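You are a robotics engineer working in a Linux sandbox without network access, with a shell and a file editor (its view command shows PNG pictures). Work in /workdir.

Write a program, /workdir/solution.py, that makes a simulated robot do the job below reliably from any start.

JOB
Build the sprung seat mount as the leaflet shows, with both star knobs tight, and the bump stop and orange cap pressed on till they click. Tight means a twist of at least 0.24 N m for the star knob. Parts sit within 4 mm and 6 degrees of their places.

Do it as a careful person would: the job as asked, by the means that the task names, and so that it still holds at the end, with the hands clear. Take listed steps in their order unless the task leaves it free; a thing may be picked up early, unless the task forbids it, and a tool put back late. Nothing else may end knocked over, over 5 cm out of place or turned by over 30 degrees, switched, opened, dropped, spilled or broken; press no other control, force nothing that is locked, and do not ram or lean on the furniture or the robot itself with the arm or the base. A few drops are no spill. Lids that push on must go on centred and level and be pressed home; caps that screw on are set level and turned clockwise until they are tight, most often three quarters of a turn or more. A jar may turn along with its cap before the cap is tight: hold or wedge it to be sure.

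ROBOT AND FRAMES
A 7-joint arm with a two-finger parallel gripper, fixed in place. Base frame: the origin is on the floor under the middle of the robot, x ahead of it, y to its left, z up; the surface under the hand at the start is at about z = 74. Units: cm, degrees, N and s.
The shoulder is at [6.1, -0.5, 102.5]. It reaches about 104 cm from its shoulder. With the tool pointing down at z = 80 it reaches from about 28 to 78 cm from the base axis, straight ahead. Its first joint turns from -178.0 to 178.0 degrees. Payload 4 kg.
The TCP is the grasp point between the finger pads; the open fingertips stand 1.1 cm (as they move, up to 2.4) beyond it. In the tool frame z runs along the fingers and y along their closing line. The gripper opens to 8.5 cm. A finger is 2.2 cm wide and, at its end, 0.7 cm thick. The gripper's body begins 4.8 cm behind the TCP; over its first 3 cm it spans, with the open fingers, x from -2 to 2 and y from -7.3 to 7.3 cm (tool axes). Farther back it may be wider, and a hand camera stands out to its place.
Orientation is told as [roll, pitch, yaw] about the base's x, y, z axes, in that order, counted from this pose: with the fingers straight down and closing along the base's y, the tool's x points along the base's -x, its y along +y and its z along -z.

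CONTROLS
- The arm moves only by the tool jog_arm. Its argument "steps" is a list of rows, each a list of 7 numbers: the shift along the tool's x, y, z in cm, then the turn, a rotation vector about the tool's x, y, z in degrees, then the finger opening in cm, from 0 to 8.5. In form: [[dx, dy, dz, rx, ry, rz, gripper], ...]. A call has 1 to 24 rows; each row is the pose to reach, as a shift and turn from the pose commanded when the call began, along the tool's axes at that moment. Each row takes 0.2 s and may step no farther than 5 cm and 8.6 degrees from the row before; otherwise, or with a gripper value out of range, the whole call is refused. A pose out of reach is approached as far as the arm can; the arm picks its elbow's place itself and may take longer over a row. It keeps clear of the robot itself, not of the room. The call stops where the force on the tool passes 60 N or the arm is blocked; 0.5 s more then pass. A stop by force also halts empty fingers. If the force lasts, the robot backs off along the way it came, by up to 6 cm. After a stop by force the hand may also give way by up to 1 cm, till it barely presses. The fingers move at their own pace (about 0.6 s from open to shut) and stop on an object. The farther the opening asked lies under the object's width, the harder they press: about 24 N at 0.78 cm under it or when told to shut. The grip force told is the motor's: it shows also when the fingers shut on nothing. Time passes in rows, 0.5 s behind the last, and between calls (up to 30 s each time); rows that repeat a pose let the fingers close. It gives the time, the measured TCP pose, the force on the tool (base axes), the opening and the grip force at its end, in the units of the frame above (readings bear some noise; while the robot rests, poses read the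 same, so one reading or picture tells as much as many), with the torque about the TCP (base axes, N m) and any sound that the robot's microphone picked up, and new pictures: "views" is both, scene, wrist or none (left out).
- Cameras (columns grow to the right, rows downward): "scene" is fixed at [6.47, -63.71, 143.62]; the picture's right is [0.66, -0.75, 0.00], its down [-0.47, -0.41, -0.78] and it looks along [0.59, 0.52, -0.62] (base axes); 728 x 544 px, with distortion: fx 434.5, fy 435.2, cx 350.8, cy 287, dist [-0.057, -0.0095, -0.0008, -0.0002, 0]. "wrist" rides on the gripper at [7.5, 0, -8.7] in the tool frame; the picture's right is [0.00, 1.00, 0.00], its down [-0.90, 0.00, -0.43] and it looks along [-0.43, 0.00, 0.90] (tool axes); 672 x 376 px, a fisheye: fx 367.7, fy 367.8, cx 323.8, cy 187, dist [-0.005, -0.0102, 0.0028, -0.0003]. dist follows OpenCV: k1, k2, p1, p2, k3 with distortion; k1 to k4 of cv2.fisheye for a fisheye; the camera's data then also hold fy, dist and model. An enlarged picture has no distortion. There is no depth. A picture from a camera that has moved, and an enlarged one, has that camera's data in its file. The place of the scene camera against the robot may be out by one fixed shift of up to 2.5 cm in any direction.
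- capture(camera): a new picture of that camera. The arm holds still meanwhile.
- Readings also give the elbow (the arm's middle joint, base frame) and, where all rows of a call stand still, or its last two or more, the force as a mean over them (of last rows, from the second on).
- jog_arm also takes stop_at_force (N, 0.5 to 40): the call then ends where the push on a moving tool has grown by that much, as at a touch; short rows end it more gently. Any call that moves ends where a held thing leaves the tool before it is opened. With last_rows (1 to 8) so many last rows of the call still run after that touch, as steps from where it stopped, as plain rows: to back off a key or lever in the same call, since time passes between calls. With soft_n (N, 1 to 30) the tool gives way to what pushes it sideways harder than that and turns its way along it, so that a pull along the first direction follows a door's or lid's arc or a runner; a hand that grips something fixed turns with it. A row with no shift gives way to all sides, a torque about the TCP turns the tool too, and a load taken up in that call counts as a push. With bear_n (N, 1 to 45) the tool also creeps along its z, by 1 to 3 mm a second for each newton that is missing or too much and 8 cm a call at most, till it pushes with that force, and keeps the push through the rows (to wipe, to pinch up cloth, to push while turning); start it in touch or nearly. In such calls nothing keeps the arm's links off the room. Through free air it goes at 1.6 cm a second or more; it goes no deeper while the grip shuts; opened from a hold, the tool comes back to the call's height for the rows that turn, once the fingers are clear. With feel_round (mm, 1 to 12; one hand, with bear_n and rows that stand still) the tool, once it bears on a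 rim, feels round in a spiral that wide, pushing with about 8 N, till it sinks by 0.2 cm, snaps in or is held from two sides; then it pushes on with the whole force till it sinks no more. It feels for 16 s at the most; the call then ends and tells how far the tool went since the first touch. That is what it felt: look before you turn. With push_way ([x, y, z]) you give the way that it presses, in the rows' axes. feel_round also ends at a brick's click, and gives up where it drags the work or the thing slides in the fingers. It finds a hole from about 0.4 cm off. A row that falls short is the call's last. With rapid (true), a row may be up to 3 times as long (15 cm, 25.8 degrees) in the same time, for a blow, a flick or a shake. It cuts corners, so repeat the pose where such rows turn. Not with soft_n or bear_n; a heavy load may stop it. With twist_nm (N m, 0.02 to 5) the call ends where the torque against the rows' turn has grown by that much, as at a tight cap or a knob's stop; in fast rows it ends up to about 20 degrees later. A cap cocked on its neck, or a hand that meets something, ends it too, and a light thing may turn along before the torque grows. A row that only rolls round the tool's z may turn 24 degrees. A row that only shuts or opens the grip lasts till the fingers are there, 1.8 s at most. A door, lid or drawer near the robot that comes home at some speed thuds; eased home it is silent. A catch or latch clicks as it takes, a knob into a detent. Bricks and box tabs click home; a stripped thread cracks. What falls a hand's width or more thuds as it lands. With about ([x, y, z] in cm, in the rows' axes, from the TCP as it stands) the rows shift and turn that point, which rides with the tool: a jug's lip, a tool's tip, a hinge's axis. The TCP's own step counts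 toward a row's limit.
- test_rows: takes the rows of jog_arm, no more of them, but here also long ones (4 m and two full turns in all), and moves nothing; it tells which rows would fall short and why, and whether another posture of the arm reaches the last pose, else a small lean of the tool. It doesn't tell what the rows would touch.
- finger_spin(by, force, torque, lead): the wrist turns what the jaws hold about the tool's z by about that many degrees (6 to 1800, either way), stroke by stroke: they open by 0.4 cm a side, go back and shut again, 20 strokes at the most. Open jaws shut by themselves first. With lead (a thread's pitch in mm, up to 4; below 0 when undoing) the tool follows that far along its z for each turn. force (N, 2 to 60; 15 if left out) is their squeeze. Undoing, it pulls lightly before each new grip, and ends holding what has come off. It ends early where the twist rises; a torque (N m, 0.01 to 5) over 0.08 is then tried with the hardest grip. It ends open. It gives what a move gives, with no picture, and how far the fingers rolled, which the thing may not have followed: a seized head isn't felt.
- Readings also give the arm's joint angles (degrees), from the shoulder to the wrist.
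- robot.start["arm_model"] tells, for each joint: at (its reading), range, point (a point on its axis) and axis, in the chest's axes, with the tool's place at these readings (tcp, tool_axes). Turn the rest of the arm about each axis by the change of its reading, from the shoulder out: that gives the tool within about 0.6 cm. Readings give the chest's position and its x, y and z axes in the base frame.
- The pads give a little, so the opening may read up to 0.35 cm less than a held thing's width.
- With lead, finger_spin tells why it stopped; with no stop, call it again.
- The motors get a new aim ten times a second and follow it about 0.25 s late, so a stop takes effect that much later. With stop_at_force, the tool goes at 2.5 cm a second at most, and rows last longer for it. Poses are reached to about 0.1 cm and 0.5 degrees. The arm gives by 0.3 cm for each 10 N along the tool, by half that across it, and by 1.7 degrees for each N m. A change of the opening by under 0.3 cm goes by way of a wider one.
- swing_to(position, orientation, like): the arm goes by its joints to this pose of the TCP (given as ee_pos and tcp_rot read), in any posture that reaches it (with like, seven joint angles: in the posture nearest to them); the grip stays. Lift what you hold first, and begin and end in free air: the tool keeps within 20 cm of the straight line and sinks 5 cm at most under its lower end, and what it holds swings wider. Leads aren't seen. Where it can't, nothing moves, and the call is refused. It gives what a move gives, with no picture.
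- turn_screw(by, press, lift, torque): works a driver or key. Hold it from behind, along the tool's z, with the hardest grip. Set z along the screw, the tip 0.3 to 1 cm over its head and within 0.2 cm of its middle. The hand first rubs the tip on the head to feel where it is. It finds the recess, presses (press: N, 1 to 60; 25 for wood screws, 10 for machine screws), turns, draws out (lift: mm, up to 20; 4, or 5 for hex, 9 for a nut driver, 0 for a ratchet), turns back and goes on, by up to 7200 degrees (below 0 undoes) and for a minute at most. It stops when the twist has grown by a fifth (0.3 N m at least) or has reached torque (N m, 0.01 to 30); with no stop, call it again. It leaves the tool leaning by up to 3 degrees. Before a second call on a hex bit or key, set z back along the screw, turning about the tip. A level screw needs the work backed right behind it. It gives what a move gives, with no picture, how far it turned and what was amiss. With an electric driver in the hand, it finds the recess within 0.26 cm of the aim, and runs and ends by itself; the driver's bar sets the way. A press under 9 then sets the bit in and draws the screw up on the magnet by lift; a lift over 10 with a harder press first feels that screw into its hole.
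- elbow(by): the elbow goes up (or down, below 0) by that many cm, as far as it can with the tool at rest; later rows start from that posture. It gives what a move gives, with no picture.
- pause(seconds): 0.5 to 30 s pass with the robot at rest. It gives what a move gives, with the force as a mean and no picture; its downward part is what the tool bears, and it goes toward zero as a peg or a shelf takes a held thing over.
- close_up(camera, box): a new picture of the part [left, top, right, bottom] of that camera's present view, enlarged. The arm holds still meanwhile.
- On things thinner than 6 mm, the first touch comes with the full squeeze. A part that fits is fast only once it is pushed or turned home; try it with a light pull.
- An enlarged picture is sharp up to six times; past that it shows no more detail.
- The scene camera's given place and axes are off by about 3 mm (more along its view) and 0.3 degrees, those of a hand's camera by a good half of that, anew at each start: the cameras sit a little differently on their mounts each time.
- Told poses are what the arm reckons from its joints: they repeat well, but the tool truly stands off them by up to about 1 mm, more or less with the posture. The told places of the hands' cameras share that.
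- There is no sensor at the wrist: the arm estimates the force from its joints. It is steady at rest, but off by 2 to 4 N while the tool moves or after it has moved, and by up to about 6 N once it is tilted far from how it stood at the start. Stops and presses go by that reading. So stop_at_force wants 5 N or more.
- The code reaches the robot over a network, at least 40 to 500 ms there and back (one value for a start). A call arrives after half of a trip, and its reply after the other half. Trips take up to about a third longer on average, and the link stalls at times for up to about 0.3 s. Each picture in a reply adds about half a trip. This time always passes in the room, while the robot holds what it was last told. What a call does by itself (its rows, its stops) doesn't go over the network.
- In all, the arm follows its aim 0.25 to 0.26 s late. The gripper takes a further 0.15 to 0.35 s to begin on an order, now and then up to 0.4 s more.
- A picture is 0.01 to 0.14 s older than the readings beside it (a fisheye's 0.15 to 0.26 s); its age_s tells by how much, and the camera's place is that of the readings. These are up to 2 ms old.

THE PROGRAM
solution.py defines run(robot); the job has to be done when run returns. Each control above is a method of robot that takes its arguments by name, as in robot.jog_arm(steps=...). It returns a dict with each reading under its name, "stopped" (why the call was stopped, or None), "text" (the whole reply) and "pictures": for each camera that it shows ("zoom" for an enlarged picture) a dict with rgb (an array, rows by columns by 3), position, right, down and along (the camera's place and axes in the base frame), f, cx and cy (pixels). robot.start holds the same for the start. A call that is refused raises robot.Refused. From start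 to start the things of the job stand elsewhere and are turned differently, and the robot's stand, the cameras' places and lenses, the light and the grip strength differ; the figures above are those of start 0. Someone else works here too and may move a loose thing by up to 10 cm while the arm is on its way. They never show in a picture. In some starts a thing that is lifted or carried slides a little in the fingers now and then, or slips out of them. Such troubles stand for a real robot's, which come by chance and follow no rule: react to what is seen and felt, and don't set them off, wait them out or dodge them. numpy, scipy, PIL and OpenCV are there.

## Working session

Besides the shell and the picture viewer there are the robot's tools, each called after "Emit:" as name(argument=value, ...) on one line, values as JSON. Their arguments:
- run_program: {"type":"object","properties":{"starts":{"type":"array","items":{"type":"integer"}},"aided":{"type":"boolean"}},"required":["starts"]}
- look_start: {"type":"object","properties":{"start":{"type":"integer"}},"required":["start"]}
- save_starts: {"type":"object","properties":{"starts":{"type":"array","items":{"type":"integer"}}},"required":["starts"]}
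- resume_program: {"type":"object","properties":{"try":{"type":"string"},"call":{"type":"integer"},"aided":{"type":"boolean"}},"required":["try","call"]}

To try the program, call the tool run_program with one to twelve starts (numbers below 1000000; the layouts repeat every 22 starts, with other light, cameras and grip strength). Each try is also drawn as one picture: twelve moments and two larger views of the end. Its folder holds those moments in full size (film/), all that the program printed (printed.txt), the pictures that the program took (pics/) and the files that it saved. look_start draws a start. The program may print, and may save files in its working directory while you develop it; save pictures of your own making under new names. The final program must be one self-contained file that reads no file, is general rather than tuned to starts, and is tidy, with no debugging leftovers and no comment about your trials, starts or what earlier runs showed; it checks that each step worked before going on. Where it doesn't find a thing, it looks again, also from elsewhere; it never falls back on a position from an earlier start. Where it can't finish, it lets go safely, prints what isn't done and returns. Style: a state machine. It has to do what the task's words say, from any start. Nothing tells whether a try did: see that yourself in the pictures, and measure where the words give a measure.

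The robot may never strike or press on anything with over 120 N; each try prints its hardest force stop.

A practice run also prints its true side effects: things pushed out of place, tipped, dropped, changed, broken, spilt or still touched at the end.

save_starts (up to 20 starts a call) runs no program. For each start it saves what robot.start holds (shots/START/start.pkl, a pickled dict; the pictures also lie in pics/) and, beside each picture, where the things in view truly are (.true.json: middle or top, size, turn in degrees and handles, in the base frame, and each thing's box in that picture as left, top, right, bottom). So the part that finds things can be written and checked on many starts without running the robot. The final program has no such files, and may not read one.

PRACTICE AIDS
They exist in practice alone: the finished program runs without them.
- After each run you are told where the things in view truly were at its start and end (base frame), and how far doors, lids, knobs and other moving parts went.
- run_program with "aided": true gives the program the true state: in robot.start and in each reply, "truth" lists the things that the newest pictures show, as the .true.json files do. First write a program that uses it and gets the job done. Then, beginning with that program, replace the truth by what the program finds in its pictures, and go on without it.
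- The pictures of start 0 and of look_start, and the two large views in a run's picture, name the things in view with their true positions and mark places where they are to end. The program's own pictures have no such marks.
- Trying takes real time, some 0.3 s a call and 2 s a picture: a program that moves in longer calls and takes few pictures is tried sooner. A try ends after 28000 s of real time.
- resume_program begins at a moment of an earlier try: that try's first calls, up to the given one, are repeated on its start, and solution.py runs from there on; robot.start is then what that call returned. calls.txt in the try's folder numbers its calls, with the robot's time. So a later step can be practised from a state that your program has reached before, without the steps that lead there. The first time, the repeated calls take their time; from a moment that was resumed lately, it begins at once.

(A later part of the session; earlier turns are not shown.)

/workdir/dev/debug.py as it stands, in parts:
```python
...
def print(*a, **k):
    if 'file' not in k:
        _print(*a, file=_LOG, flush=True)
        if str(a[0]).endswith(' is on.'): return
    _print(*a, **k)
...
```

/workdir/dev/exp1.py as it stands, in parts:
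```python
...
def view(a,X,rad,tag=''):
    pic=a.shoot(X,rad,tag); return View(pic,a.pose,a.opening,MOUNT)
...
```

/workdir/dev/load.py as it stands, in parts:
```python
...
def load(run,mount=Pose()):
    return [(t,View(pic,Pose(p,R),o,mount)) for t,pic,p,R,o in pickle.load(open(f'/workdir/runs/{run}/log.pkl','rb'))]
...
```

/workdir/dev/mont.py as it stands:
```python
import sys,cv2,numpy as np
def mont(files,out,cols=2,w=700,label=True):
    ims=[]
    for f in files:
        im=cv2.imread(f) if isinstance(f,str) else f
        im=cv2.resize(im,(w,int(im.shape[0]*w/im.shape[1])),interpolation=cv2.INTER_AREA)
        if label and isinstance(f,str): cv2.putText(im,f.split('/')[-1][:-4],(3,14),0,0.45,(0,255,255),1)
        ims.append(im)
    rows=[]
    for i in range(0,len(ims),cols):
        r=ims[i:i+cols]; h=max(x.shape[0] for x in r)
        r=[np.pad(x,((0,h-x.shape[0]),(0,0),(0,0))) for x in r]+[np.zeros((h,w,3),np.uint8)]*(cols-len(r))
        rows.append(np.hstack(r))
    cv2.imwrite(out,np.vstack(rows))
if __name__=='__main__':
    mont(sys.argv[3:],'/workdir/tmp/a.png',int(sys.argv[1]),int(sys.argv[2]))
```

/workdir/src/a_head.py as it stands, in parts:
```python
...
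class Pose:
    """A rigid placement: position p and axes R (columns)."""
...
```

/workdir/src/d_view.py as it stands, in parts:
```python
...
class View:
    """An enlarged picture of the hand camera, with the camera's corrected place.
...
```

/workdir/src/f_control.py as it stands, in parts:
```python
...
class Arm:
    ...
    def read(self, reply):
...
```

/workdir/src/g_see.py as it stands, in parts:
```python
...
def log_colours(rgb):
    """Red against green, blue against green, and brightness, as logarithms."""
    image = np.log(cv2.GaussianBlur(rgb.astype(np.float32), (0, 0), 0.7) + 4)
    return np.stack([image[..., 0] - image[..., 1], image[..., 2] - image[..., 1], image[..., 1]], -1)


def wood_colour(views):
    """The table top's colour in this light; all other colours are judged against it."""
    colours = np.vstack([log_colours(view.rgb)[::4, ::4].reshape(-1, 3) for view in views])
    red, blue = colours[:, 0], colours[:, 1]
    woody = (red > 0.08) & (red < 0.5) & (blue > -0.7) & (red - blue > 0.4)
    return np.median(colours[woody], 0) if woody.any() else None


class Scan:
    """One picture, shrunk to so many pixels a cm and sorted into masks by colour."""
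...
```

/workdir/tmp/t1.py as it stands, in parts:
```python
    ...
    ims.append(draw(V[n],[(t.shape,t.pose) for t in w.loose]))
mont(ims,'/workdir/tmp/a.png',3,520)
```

```bash
cd /workdir; cat runs/034_start1005/pics/492_zoom.json; echo; grep -c close_up runs/034_start1005/calls.txt; ls runs/034_start1005/pics/*zoom.png | wc -l; ls runs/034_start1005/pics/*.png | grep -v zoom | wc -l;  cut -d' ' -f4 runs/034_start1005/calls.txt | sort | uniq -c; paste <(grep close_up runs/034_start1005/calls.txt | tail -50) <(ls runs/034_start1005/pics/*zoom.png | tail -50)
```

```text
{"position": [43.67, -0.67, 102.54], "right": [0.8764, 0.4814, 0.0156], "down": [0.427, -0.7912, 0.4378], "along": [0.223, -0.3771, -0.8989], "f": 895.9, "cx": 316.0, "cy": 264.8, "age_s": 0.219}
141
141
2
    141 close_up
      3 finger_spin
    309 jog_arm
      1 swing_to
282 490.4 s close_up	runs/034_start1005/pics/322_zoom.png
285 500.2 s close_up	runs/034_start1005/pics/326_zoom.png
291 509.7 s close_up	runs/034_start1005/pics/332_zoom.png
294 517.1 s close_up	runs/034_start1005/pics/335_zoom.png
296 520.8 s close_up	runs/034_start1005/pics/337_zoom.png
298 523.7 s close_up	runs/034_start1005/pics/339_zoom.png
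299 524.9 s close_up	runs/034_start1005/pics/340_zoom.png
310 548.2 s close_up	runs/034_start1005/pics/352_zoom.png
311 549.4 s close_up	runs/034_start1005/pics/353_zoom.png
319 699.7 s close_up	runs/034_start1005/pics/363_zoom.png
321 702.3 s close_up	runs/034_start1005/pics/365_zoom.png
322 704.4 s close_up	runs/034_start1005/pics/366_zoom.png
324 707.2 s close_up	runs/034_start1005/pics/368_zoom.png
325 709.1 s close_up	runs/034_start1005/pics/369_zoom.png
327 714.6 s close_up	runs/034_start1005/pics/371_zoom.png
328 716.0 s close_up	runs/034_start1005/pics/372_zoom.png
331 725.2 s close_up	runs/034_start1005/pics/376_zoom.png
337 734.6 s close_up	runs/034_start1005/pics/382_zoom.png
340 741.8 s close_up	runs/034_start1005/pics/385_zoom.png
342 745.1 s close_up	runs/034_start1005/pics/387_zoom.png
344 748.4 s close_up	runs/034_start1005/pics/389_zoom.png
345 749.7 s close_up	runs/034_start1005/pics/390_zoom.png
351 757.8 s close_up	runs/034_start1005/pics/396_zoom.png
352 759.1 s close_up	runs/034_start1005/pics/397_zoom.png
358 767.1 s close_up	runs/034_start1005/pics/404_zoom.png
359 768.4 s close_up	runs/034_start1005/pics/405_zoom.png
370 791.9 s close_up	runs/034_start1005/pics/416_zoom.png
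371 793.8 s close_up	runs/034_start1005/pics/417_zoom.png
374 803.3 s close_up	runs/034_start1005/pics/420_zoom.png
380 813.0 s close_up	runs/034_start1005/pics/427_zoom.png
382 816.2 s close_up	runs/034_start1005/pics/429_zoom.png
384 820.0 s close_up	runs/034_start1005/pics/431_zoom.png
386 823.7 s close_up	runs/034_start1005/pics/433_zoom.png
387 825.1 s close_up	runs/034_start1005/pics/434_zoom.png
393 833.9 s close_up	runs/034_start1005/pics/440_zoom.png
394 835.2 s close_up	runs/034_start1005/pics/441_zoom.png
400 843.2 s close_up	runs/034_start1005/pics/447_zoom.png
401 844.6 s close_up	runs/034_start1005/pics/448_zoom.png
412 868.3 s close_up	runs/034_start1005/pics/460_zoom.png
413 869.9 s close_up	runs/034_start1005/pics/461_zoom.png
416 879.5 s close_up	runs/034_start1005/pics/464_zoom.png
422 890.1 s close_up	runs/034_start1005/pics/470_zoom.png
424 893.5 s close_up	runs/034_start1005/pics/473_zoom.png
425 894.9 s close_up	runs/034_start1005/pics/474_zoom.png
431 902.9 s close_up	runs/034_start1005/pics/480_zoom.png
433 906.7 s close_up	runs/034_start1005/pics/482_zoom.png
435 910.4 s close_up	runs/034_start1005/pics/484_zoom.png
436 911.7 s close_up	runs/034_start1005/pics/485_zoom.png
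442 920.1 s close_up	runs/034_start1005/pics/491_zoom.png
443 921.3 s close_up	runs/034_start1005/pics/492_zoom.png
```

```bash
cd /workdir; cat > tmp/pm.py <<'E'
import sys,cv2,numpy as np,glob
run=sys.argv[1]; cols=int(sys.argv[2]); W=int(sys.argv[3]); ims=[]
for n in sys.argv[4:]:
    f=glob.glob(f'/workdir/runs/{run}/pics/{int(n):03d}_*.png')[0]
    im=cv2.imread(f); s=min(W/im.shape[1],W*0.75/im.shape[0]); im=cv2.resize(im,None,fx=s,fy=s,interpolation=cv2.INTER_AREA)
    im=(255*(im/255.)**.75).astype(np.uint8)
    c=np.zeros((int(W*.75)+1,W+1,3),np.uint8); c[:im.shape[0],:im.shape[1]]=im
    cv2.putText(c,n,(5,25),0,0.8,(0,0,0),4); cv2.putText(c,n,(5,25),0,0.8,(255,255,255),2); ims.append(c)
while len(ims)%cols: ims.append(np.zeros_like(ims[0]))
cv2.imwrite('/workdir/tmp/a.png',np.vstack([np.hstack(ims[i:i+cols]) for i in range(0,len(ims),cols)]))
E
python tmp/pm.py 034_start1005 4 400 339 340 352 353 363 365 366 368 369 371 372 396 397 404 405 447
```

```text
(no output)
```

View /workdir/tmp/a.png

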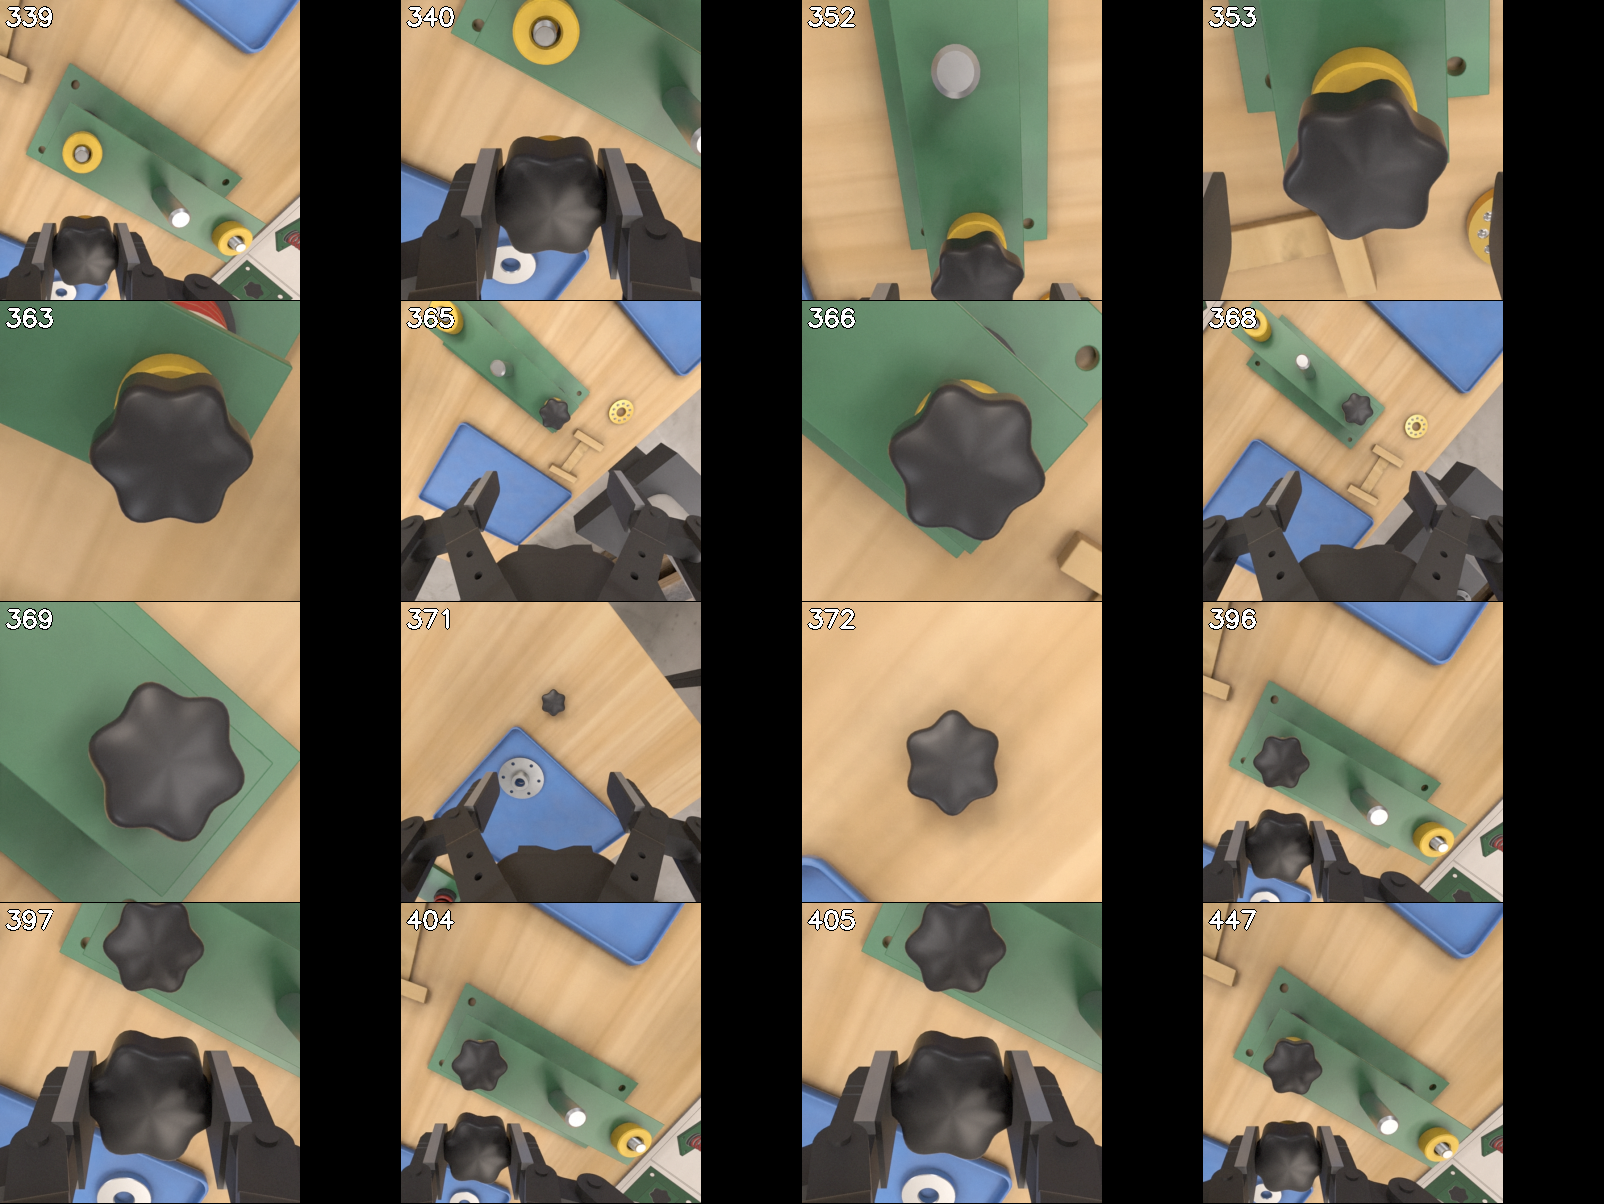

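```bash
cd /workdir; cat src/g_see.py; cat src/d_view.py; cat dev/load.py
```

```text
# ----------------------------------------------------------------------------- finding things

def log_colours(rgb):
    """Red against green, blue against green, and brightness, as logarithms."""
    image = np.log(cv2.GaussianBlur(rgb.astype(np.float32), (0, 0), 0.7) + 4)
    return np.stack([image[..., 0] - image[..., 1], image[..., 2] - image[..., 1], image[..., 1]], -1)


def wood_colour(views):
    """The table top's colour in this light; all other colours are judged against it."""
    colours = np.vstack([log_colours(view.rgb)[::4, ::4].reshape(-1, 3) for view in views])
    red, blue = colours[:, 0], colours[:, 1]
    woody = (red > 0.08) & (red < 0.5) & (blue > -0.7) & (red - blue > 0.4)
    return np.median(colours[woody], 0) if woody.any() else None


class Scan:
    """One picture, shrunk to so many pixels a cm and sorted into masks by colour."""

    def __init__(self, view, wood, scale=10):
        self.full = view
        self.view = view.shrunk(scale / view.scale(view.on_level(view.size / 2, TABLE)))
        red, blue, light = np.moveaxis(log_colours(self.view.rgb) - wood, -1, 0)
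        self.seen = ~self.view.hand_mask()
        masks = {'wood': (np.abs(red) < 0.1) & (np.abs(blue) < 0.14),
                 'blue': (red < -0.3) & (blue > 0.6),
                 'green': (red < -0.36) & (blue < 0.35),
                 'red': (red > 0.25) & (blue > -0.08),
                 'orange': (red > 0.18) & (blue < -0.14),
                 'yellow': (red > -0.33) & (red < 0.16) & (blue < np.where(red < -0.1, 0.08, -0.15))}
        grounds = np.concatenate([light[masks[name] & self.seen] + darker
                                  for name, darker in (('wood', 0.0), ('blue', 0.34), ('green', 0.25))])
        light = light - (np.median(grounds) if len(grounds) > 100 else 0.0)
        neutral = (red > -0.4) & (red < -0.09) & (blue > 0.18) & (blue < 0.62) & ~masks['green']
        glossy = (light < -1.45) & (red < -0.09) & (blue > 0.4)
        masks.update(black=neutral & (light < -0.62) | glossy, pale=neutral & (light >= -0.62),
                     table=masks['wood'] & (light > -0.45))
        self.masks = {name: mask & self.seen for name, mask in masks.items()}
        hubs = self.brass_hubs()
        self.masks.update(brass=hubs, black=self.masks['black'] | grown(hubs, 2), yellow=self.masks['yellow'] & ~hubs)

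    def brass_hubs(self):
        """The small yellow patches that border on solid black: the hubs of fallen knobs."""
        yellow = ndimage.binary_fill_holes(self.masks['yellow'])
        black, hubs = grown(eroded(self.masks['black'], 2), 2), np.zeros_like(yellow)
        patches, _ = ndimage.label(grown(yellow, 4))
        fringes = ~grown(yellow, 2)
        for number, crop in enumerate(ndimage.find_objects(patches), 1):
            patch = patches[crop] == number
            scale = self.view.scale(self.view.on_level([crop[1].start, crop[0].start], TABLE + 1.5))
            if (0.2 < yellow[crop][patch].sum() / scale ** 2 < 5.5
                    and black[crop][patch & fringes[crop]].mean() > 0.1):
                hubs[crop] |= patch & yellow[crop]
        return hubs

    def at(self, mask, points):
        """The mask's values where these points appear; False outside the picture."""
        pixels = self.view.project(points)
        cols, rows = np.moveaxis(np.clip(np.round(pixels), 0, self.view.size - 1).astype(int), -1, 0)
        return mask[rows, cols] & self.view.frames(pixels, 0)

    def patches(self, colour, allowed):
        """The solid patches of one colour, with their holes filled."""
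        mask = self.masks[colour] & allowed
        if colour in ('red', 'yellow'):
            mask = eroded(grown(mask, 3), 3)
        holes, count = ndimage.label(~mask)
        mask |= (np.bincount(holes.ravel(), minlength=count + 1) < 1200)[holes]
        return grown(eroded(mask, 3), 3)


class Overhead:
    """The colours of several scans, as a map of one level seen from above."""
    CELL = 0.5
    CORNER, CELLS = np.array([-25.0, -95.0]), (290, 400)

    def __init__(self, scans, z):
        self.scans, self.z = scans, z
        self.points = self.place(np.moveaxis(np.indices(self.CELLS), 0, -1))
        self.looks = sum(scan.at(scan.seen, self.points).astype(int) for scan in scans)

    def place(self, cells):
        flat = self.CORNER + np.asarray(cells) * self.CELL
        return np.concatenate([flat, np.full_like(flat[..., :1], self.z)], -1)

    def share(self, *colours):
        votes = sum(scan.at(scan.masks[colour], self.points).astype(np.float32)
                    for scan in self.scans for colour in colours)
        return votes / np.maximum(self.looks, 1).astype(np.float32)

    def covered(self, pose, size):
        return (np.abs(pose.local(self.points)[..., :2]) < np.array(size) / 2).all(-1)

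    def rectangle(self, inside, outside, size, yaws=range(0, 180, 3), open_back=False):
        """The pose of the rectangle that best parts inside from outside, and how well it is filled."""
        reach = int(np.hypot(*size) / 2 / self.CELL) + 5
        offsets = (np.moveaxis(np.indices((2 * reach + 1,) * 2), 0, -1) - reach) * self.CELL
        field = (inside - outside).astype(np.float32)
        best = (-np.inf, None)
        for yaw in yaws:
            local = offsets @ turn_z(yaw)[:2, :2]
            beyond = (np.abs(local) - np.array(size) / 2).max(-1)
            border = (beyond >= 0) & (beyond < 1.5) & ~(open_back & (local[..., 1] > size[1] / 2))
            score = cv2.filter2D(field, -1, (beyond < 0).astype(np.float32) - border)
            cell = np.unravel_index(score.argmax(), score.shape)
            if score[cell] > best[0]:
                best = score[cell], Pose([*self.place(cell)[:2], TABLE], turn_z(yaw))
        return best[1], float(field[self.covered(best[1], size)].mean())


class Thing:
    """A loose part. With no kind, it is something in the way that was not recognised."""

    def __init__(self, kind, pose, score=0.0, shape=None, colour=None):
        self.kind, self.pose, self.score = kind, pose, score
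        self.shape, self.colour = shape or kind.shape, colour or kind.colour
        self.detail = self.failures = 0.0

    @property
    def middle(self):
        return self.pose.apply(self.shape.middle)

    @property
    def points(self):
        return self.pose.apply(self.shape.points)


def overlap(view, mask, known, outlines):
    """How well a silhouette agrees with a mask where the picture is known: 0 to 1."""
    pixels = view.project(np.vstack(outlines))
    low = np.clip(pixels.min(0).astype(int) - 9, 0, view.size - 1)
    high = np.clip(pixels.max(0).astype(int) + 10, low + 1, view.size)
    crop = np.s_[low[1]:high[1], low[0]:high[0]]
    body = np.zeros(high[::-1] - low[::-1], np.uint8)
    for outline in outlines:
        corners = np.round(np.clip(view.project(outline) - low, -2000, 2000) * 8).astype(np.int32)
        cv2.fillConvexPoly(body, cv2.convexHull(corners), 1, shift=3)
    body = body > 0
    either = (body | (grown(body, 7) & mask[crop])) & known[crop]
    return float((body & mask[crop] & known[crop]).sum() / max(either.sum(), 0.6 * body.sum(), 1))


def resting_poses(kind, view, pixel, floor):
    """The ways a part of this kind may lie on the floor so that its middle shows at the pixel."""
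    spins = (0, 20, 40) if kind is KNOB else (0,)
    for tilt in kind.tilts:
        for yaw in (0,) if tilt % 180 == 0 else range(0, 180 if kind.reversible else 360, 15):
            for spin in spins:
                R = turn_z(yaw) @ turn([0, tilt, 0]) @ turn_z(spin)
                hull = np.vstack(kind.shape.hulls) @ R.T
                height = (hull[:, 2].max() - hull[:, 2].min()) / 2
                middle = view.on_level(pixel, floor + height)
                pose = Pose(middle - (hull.max(0) + hull.min(0)) / 2, R)
                outline = cv2.moments(cv2.convexHull(view.project(hull + pose.p).astype(np.float32)))
                centre = np.array([outline['m10'], outline['m01']]) / max(outline['m00'], 1e-6)
                yield pose.shifted(middle - view.on_level(centre, floor + height))


def alike(kind, a, b):
    """Whether fits that start from these two poses would end the same."""
    return (abs(a.tilt - b.tilt) < 8 and angle_between(a.axis, b.axis) < 25 and np.linalg.norm(a.p - b.p) < 0.8
            and (kind is not KNOB or abs(wrap(heading(a.R[:, 0] @ b.R), 60)) < 12))


def recognise(scan, kinds, mask, known, seeds, floors, others, earlier):
    """The part of these kinds that best explains the patch round the seed pixels, or None.

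    earlier: things that were there when it was last seen.
    """
    def match(kind, pose):
        outlines = kind.shape.outlines(pose)
        hub = overlap(scan.view, scan.masks['brass'], known, outlines[:1]) if kind is KNOB else 0.0
        return overlap(scan.view, mask, known, outlines) + 0.4 * hub

    def refined(kind, pose, spread, search=0.0):
        return Fit(scan.full, kind.shape, pose, spread, search, others=others, colour=kind.colour)

    def rated(kind, fit):
        return Thing(kind, fit.pose, match(kind, fit.pose) + 0.6 * fit.support + 0.002 * fit.evidence
                     + (0.08 if fit.pose.tilt < 15 else 0.0))

    def settled(kind, pose):
        flat = abs(wrap(pose.tilt, 180)) < 1
        fit = refined(kind, pose, [0.4, 0.4, 0.1, *[0.5 if flat else 6] * 2, 20], 0.9)
        propped = refined(kind, fit.pose, [0.4, 0.4, 0.3, 8, 8, 20])
        return rated(kind, propped if propped.evidence > fit.evidence + 0.08 * abs(fit.evidence) + 4 else fit)

    guesses = [(match(kind, pose), kind, pose) for kind in kinds for floor in floors for seed in seeds
               for pose in resting_poses(kind, scan.view, seed, floor)]
    guesses.sort(key=lambda guess: -guess[0])
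    tried = []
    for value, kind, pose in guesses:
        flat = round(pose.tilt) % 180 == 0
        if (value >= max(0.4, guesses[0][0] - (0.25 if flat else 0.1)) and (flat or len(tried) <= 16)
                and not any(kind is k and alike(kind, pose, p) for k, p in tried)):
            tried.append((kind, pose))
    best = max((settled(kind, pose) for kind, pose in tried), key=lambda thing: thing.score, default=None)
    for thing in (settled(old.kind, old.pose) for old in earlier):
        if best is None or thing.score > best.score + 0.1:
            best = thing
    if best is not None and best.pose.tilt > 15:
        rocked = [best.pose.turned(turn(level(way) * 11), best.middle) for way in range(0, 360, 90)]
        best = max([best] + [rated(best.kind, refined(best.kind, pose, [0.3, 0.3, 0.15, 6, 6, 10], 0.4))
                             for pose in rocked], key=lambda thing: thing.score)
    return best


def fit_plate(view, guess, others):
    """The bridge plate near the guess, however it is propped up."""
    rough = Fit(view, Shape(PLATE.shape.pieces[0]), guess, [1.5, 1.5, 0.8, 1, 8, 8], 1.5, guess.R, others,
                'green outline').pose
    fits = [Fit(view, PLATE.shape, rough.turned(turn(rough.R[:, 0] * roll), rough.p), [0.4, 0.4, 0.4, 6, 3, 2],
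                0.5, rough.R, others) for roll in (0, -8, 8, -16, 16, -24, 24)]
    return max(fits, key=lambda fit: fit.evidence)


# ----------------------------------------------------------------------------- pictures and fits

class View:
    """An enlarged picture of the hand camera, with the camera's corrected place.

    carried: the (shape, pose) of what the fingers hold, if anything, in a list.
    """

    def __init__(self, picture, tool, opening, mount, carried=()):
        self.rgb = picture['rgb']
        self.f, self.centre = picture['f'], np.array([picture['cx'], picture['cy']])
        self.size = np.array(self.rgb.shape[1::-1])
        self.told = Pose(picture['position'], np.c_[picture['right'], picture['down'], picture['along']])
        self.camera = self.told @ mount
        self.tool, self.opening, self.carried = tool, opening, carried
        self.layers = {}

    def shrunk(self, factor):
        small = copy.copy(self)
        small.size = np.round(self.size * min(factor, 1.0)).astype(int)
        small.rgb = cv2.resize(self.rgb, tuple(small.size), interpolation=cv2.INTER_AREA)
        factor = small.size[0] / self.size[0]
        small.f, small.centre, small.layers = self.f * factor, (self.centre + 0.5) * factor - 0.5, {}
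        return small

    def project(self, points):
        q = self.camera.local(points)
        return self.f * q[..., :2] / np.maximum(q[..., 2:], 0.05) + self.centre

    def on_level(self, pixels, z):
        """Where the rays through these pixels meet the level z."""
        q = (np.asarray(pixels, float) - self.centre) / self.f
        rays = np.concatenate([q, np.ones_like(q[..., :1])], -1) @ self.camera.R.T
        return self.camera.p + rays * (z - self.camera.p[2]) / np.minimum(rays[..., 2:], -0.05)

    def scale(self, point):
        """Pixels for each cm at that point."""
        return self.f / max(self.camera.local(point)[2], 1.0)

    def frames(self, pixels, margin=3):
        return ((pixels > margin) & (pixels < self.size - 1 - margin)).all(-1)

    def hidden_by_hand(self, points):
        low, high = (b[:FINGER_BOXES, None] for b in hand_boxes(self.opening))
        starts = self.tool.local(points)
        enter, leave = box_span(low, high, starts, self.tool.local(self.camera.p) - starts)
        return (np.minimum(leave, 1.0) > enter + 0.01).any(0)

    def silhouette(self, clouds, grow=0):
        """Mask of the convex outlines of these point clouds."""
        mask = np.zeros(self.rgb.shape[:2], np.uint8)
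        for cloud in clouds:
            cloud = cloud[self.camera.local(cloud)[:, 2] > 0.5]
            if len(cloud) > 2:
                pixels = np.round(np.clip(self.project(cloud), -8000, 8000)).astype(np.int32)
                cv2.fillConvexPoly(mask, cv2.convexHull(pixels), 1)
        return grown(mask, grow)

    def hand_mask(self):
        corners = box_corners(*hand_boxes(self.opening))[:FINGER_BOXES]
        load = [outline for shape, pose in self.carried for outline in shape.outlines(pose)]
        return self.silhouette([*self.tool.apply(corners), *load], 0.02 * self.f)

    def layer(self, colour, blur):
        """The picture as edges are sought in it, and the strength of its grain."""
        colour = colour if colour in ('red', 'green outline', 'blue outline') else None
        if (colour, blur) not in self.layers:
            image = np.sqrt(255 * (self.rgb.astype(np.float32) + 4))
            if colour:
                red, green, blue = np.moveaxis(np.log(cv2.GaussianBlur(image, (0, 0), 0.8)), -1, 0)
                tint = {'red': red - green - 0.25, 'green outline': green - np.maximum(red, blue),
                        'blue outline': blue - red}[colour]
                image = np.repeat(np.clip(tint * 400, 0, 60)[..., None], 3, -1)
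            image = cv2.GaussianBlur(image, (0, 0), blur)
            slope = np.linalg.norm(image[::4, 1:] - image[::4, :-1], axis=-1)
            self.layers[colour, blur] = image, max(float(np.median(slope)), 0.35 / blur)
        return self.layers[colour, blur]


def grown(mask, by):
    size = 2 * int(round(by)) + 1
    return cv2.dilate(mask.astype(np.uint8), cv2.getStructuringElement(cv2.MORPH_ELLIPSE, (size, size))) > 0


def eroded(mask, by):
    return ~grown(~mask, by)


def sample(image, pixels):
    pixels = pixels.astype(np.float32)
    return cv2.remap(image, pixels[..., 0], pixels[..., 1], cv2.INTER_LINEAR, borderMode=cv2.BORDER_REPLICATE)


class Fit:
    """Fits a shape's edges to one picture.

    spread: how far the pose may be from the guess, as shifts (cm) along and turns (degrees)
    about axes. search: how far (cm) to look for it across the picture. others: (shape, pose)
    pairs that may hide it. Gives pose, support (the share of its edges that the picture
    shows), agreement (the same, or for its outline alone if that is more), framed (the share
    of it in the picture), seen (the same, less what the others hide) and evidence (edge length
    shown less length missed).
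    """

    def __init__(self, view, shape, guess, spread, search=0.0, axes=None, others=(), colour=None):
        self.view, self.shape, self.colour = view, shape, colour
        self.others = [*others, *(pair for pair in view.carried if pair[0] is not shape)]
        self.pose, self.guess = guess, guess
        self.support = self.agreement = self.framed = self.seen = self.evidence = 0.0
        self.information = np.zeros((6, 6))
        self.spread = np.r_[spread[:3], np.radians(spread[3:])]
        self.prior = np.kron(np.eye(2), np.eye(3) if axes is None else axes.T) / self.spread[:, None]
        self.scale = view.scale(guess.apply(shape.middle))
        if not self.trace():
            return
        if search:
            self.sweep(search)
        reach = 1.5 if colour in ('green outline', 'blue outline') else 0.3
        window = max(0.9 * min(self.spread[:3].max(), reach) * self.scale, 4.0)
        for step in range(14):
            if step % 3 == 0 and not self.trace():
                return
            self.improve(max(window * 0.75 ** max(step - 2, 0), 2.5))
        if self.trace():
            self.judge()

    def trace(self):
        """Picks the edge points that should show; False if there are too few."""
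        view, eye = self.view, self.view.camera.p
        points, tangents = self.shape.edges(self.pose.local(eye))
        placed = self.pose.apply(points)
        keep = view.frames(view.project(placed)) & ~view.hidden_by_hand(placed)
        self.framed = float(keep.mean()) if len(keep) else 0.0
        for shape, pose in self.others:
            keep &= ~shape.hides(pose.local(placed), pose.local(eye))
        self.points, self.tangents = points[keep], tangents[keep]
        self.seen = float(keep.mean()) if len(keep) else 0.0
        return keep.sum() >= 12

    def projected(self):
        placed = self.pose.apply(self.points)
        pixels = self.view.project(placed)
        along = unit(self.view.project(placed + 0.01 * self.tangents @ self.pose.R.T) - pixels)
        return placed, pixels, along, along[:, ::-1] * [-1, 1]

    def sweep(self, search):
        """Tries shifts on a grid, across the line of sight or along the table."""
        cell = max(1, int(round(search * self.scale / 9)))
        image, grain = self.view.layer(self.colour, max(1.0, 0.6 * cell))
        _, pixels, _, normals = self.projected()
        every = max(1, len(pixels) // 250)
        pixels, normals = pixels[::every], normals[::every]
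        steps = np.arange(-9, 10) * cell
        shifts = np.stack(np.meshgrid(steps, steps), -1).reshape(-1, 2)
        shifts = shifts[np.linalg.norm(shifts, axis=1) <= search * self.scale + cell / 2]
        at = pixels + shifts[:, None]
        slope = np.linalg.norm(sample(image, at + normals * 0.5) - sample(image, at - normals * 0.5), axis=-1)
        best = shifts[np.argmax((slope / (slope + 6 * grain)).mean(1))]
        middle = self.view.camera.local(self.pose.apply(self.shape.middle))
        rate = self.scale * np.c_[np.eye(2), -middle[:2] / middle[2]] @ self.view.camera.R.T
        loose = np.linalg.inv(self.prior[:3, :3].T @ self.prior[:3, :3])
        self.pose = self.pose.shifted(loose @ rate.T @ np.linalg.solve(rate @ loose @ rate.T, best))

    def match(self, window):
        """For each edge point: its offset to the picture's nearest strong edge, and the weight."""
        blur = 1.0 if window < 8 else 2.0
        image, grain = self.view.layer(self.colour, blur)
        placed, pixels, along, normals = self.projected()
        offsets = np.arange(-np.ceil(window / blur) * 2 - 2, np.ceil(window / blur) * 2 + 3) * blur / 2
        line = pixels[:, None] + normals[:, None] * offsets[:, None]
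        strip = sum(sample(image, line + k * along[:, None]) for k in (-1.5, 0, 1.5)) / 3
        slope = np.linalg.norm(strip[:, 2:] - strip[:, :-2], axis=-1) / (blur * grain)
        middle, offsets = slope[:, 1:-1], offsets[2:-2]
        peaks = (middle >= slope[:, 2:]) & (middle > slope[:, :-2]) & (middle > 2.0)
        merit = peaks * middle / (middle + 6) * np.exp(-0.5 * (offsets / (0.7 * window)) ** 2)
        rows, best = np.arange(len(pixels)), merit.argmax(1)
        before, top, after = (slope[rows, best + k] for k in range(3))
        found = offsets[best] + blur / 4 * (before - after) / np.minimum(before - 2 * top + after, -1e-6)
        weight = (merit.max(1) > 0) * np.clip((top - 1.5) / 4, 0, 1)
        return placed, normals, np.where(weight > 0, found, 0.0), weight

    def improve(self, window):
        placed, normals, offset, weight = self.match(window)
        camera, pivot = self.view.camera, self.pose.apply(self.shape.middle)
        q = camera.local(placed)
        slopes = np.c_[normals, -(normals * q[:, :2]).sum(1) / q[:, 2]] * (self.view.f / q[:, 2:])
        slopes = slopes @ camera.R.T
        jacobian = np.c_[slopes, np.cross(placed - pivot, slopes)]
        away = np.r_[pivot - self.guess.apply(self.shape.middle),
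                     np.radians(rotvec(self.pose.R @ self.guess.R.T))]
        stiffness = self.prior.T @ self.prior
        noise = 0.8 * window
        step = np.zeros(6)
        for _ in range(4):
            share = weight / (1 + ((offset - jacobian @ step) / (0.3 * window)) ** 2) / noise ** 2
            self.information = jacobian.T @ (jacobian * share[:, None])
            step = np.linalg.solve(self.information + stiffness,
                                   jacobian.T @ (share * offset) - stiffness @ away)
        self.pose = self.pose.turned(turn(np.degrees(step[3:])), pivot).shifted(step[:3])

    def judge(self):
        slack = max(1.0, (0.1 if self.colour == 'red' else 0.025) * self.scale)
        _, _, offset, weight = self.match(max(2.5, slack))
        self.shown = (np.abs(offset) < slack) * np.minimum(2 * weight, 1)
        pixels = self.projected()[1]
        hull = cv2.convexHull(self.view.project(np.vstack(self.shape.outlines(self.pose))).astype(np.float32))
        outline = np.array([cv2.pointPolygonTest(hull, (x, y), True) < 1.5 for x, y in pixels.tolist()])
        self.support = float(self.shown.mean())
        self.agreement = max(self.support, 0.9 * self.shown[outline].sum() / max(outline.sum(), 30))
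        cells = np.round(pixels / max(3.0, 0.2 * self.scale)).astype(int)
        _, index = np.unique(cells, axis=0, return_inverse=True)
        shown = np.zeros(index.max() + 1)
        np.maximum.at(shown, index.ravel(), self.shown)
        self.evidence = float((shown - 0.5 * (1 - shown)).sum())
import glob, pickle, sys, time, json
sys.path.insert(0,'/workdir/dev')
from mont import mont
for f in sorted(glob.glob('/workdir/src/[a-z]_*.py')): exec(compile(open(f).read(),f,'exec'))
np.set_printoptions(precision=3,suppress=True,linewidth=160)
def load(run,mount=Pose()):
    return [(t,View(pic,Pose(p,R),o,mount)) for t,pic,p,R,o in pickle.load(open(f'/workdir/runs/{run}/log.pkl','rb'))]
def overlay(fit,im=None,text=''):
    v=fit.view
    if im is None: im=v.rgb[:,:,::-1].copy()
    if hasattr(fit,'shown'):
        for u,s in zip(v.project(fit.pose.apply(fit.points)),fit.shown):
            cv2.circle(im,(int(u[0]*16),int(u[1]*16)),22,(0,255,0) if s>.5 else (255,0,255),-1,cv2.LINE_AA,4)
    cv2.putText(im,text,(5,30),0,0.9,(0,0,0),5); cv2.putText(im,text,(5,30),0,0.9,(255,255,255),2)
    return im
NAMES={k.name:k for k in ROUND_KINDS+(PLATE,)}; NAMES['pivot cap']=CAP
def truth_of(run):
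    import os
    f=f'/workdir/runs/{run}/truth.pkl'
    if os.path.exists(f): return pickle.load(open(f,'rb'))
    sys.path.insert(0,'/workdir/tmp'); from truth import truth
    return truth(int(run.split('start')[1]))
RUNS=['017_start1']+[f'018_start{s}' for s in (2,3,5,7,12,17,19)]+[f'007_start{s}' for s in (4,8,15)]
KN=dict(NAMES); 
def shape_of(n): return BASE if n=='base' else KN[n].shape if n in KN else None
def dbg(run):
    D=pickle.load(open(f'/workdir/runs/{run}/dbg.pkl','rb')); V=[]
    zooms=sorted(glob.glob(f'/workdir/runs/{run}/pics/*_zoom.png'),key=lambda f:int(f.split('/')[-1].split('_')[0]))
    for d in D['views']:
        R=d['told'][1]; v=View(dict(rgb=cv2.imdecode(d['jpg'],1) if 'jpg' in d else cv2.imread(zooms[len(V)-len(D['views'])])[:,:,::-1].copy(),f=d['f'],cx=d['c'][0],cy=d['c'][1],position=d['told'][0],right=R[:,0],down=R[:,1],along=R[:,2]),Pose(*d['tool']),d['opening'],Pose(),[(shape_of(n),Pose(p,R)) for n,p,R in d['carried']])
        v.camera=Pose(*d['cam']); v.tag=d['tag']; v.fits=d['fits']; V.append(v)
    return D['states'],V
_src=open('/workdir/dev/debug.py').read(); exec(_src[_src.index('def restore'):_src.index('def run(robot)')])
class _J: pass
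def world_at(S,view_no=None,call=None):
    s=[s for s in S if (s[2]<=view_no if call is None else s[0]<=call)][-1]
    J=_J(); J.world=World(); restore(J,s[3]); return J.world,s[3]
def draw(v,items,im=None,col=(0,255,0)):
    if im is None: im=v.rgb[:,:,::-1].copy()
    for shape,pose in items:
        if shape is None: continue
        X,_=shape.edges(pose.local(v.camera.p))
        for u in v.project(pose.apply(X)):
            if (np.abs(u)<5000).all(): cv2.circle(im,(int(u[0]*16),int(u[1]*16)),14,col,-1,cv2.LINE_AA,4)
    return im
```

```bash
cd /workdir; cat > tmp/t9.py <<'E'
exec(open('/workdir/dev/load.py').read())
run='034_start1005'
def V(n,opening=8.5):
    j=json.load(open(f'/workdir/runs/{run}/pics/{n:03d}_zoom.json')); j['rgb']=cv2.imread(f'/workdir/runs/{run}/pics/{n:03d}_zoom.png')[:,:,::-1].copy()
    cam=Pose(j['position'],np.c_[j['right'],j['down'],j['along']])
    return View(j,Pose([0,0,500]),opening,Pose())
zs=sorted(int(f.split('/')[-1][:3]) for f in glob.glob(f'/workdir/runs/{run}/pics/*_zoom.png'))
wood=wood_colour([V(n) for n in zs[:6]]); print(zs[:8],wood)
ims=[]
for n in (353,363,366,369,396,372):
    v=V(n); s=Scan(v,wood,30)
    im=s.view.rgb[:,:,::-1].copy(); im2=im.copy()
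    im2[s.masks['black']]=(255,0,255); im2[s.masks['pale']]=(255,255,0); im2[s.masks['green']]=(0,255,0)
    ims+= [im,im2]
    c=log_colours(s.view.rgb)-wood
    h,w=c.shape[:2]; print(n,c[h//2,w//2], c[int(h*.55),int(w*.55)])
mont(ims,'/workdir/tmp/a.png',4,380)
E
python tmp/t9.py
```

```text
[7, 9, 12, 14, 17, 19, 23, 25] [ 0.25  -0.375  5.104]
353 [-0.2    0.367 -1.207] [-0.201  0.37  -1.105]
363 [-0.182  0.361 -1.441] [-0.198  0.376 -1.399]
366 [-0.206  0.369 -1.221] [-0.189  0.365 -1.235]
369 [-0.181  0.364 -0.966] [-0.198  0.366 -0.86 ]
396 [-0.614  0.048 -0.681] [-0.59   0.043 -0.639]
372 [-0.173  0.356 -0.913] [-0.198  0.346 -0.904]
```

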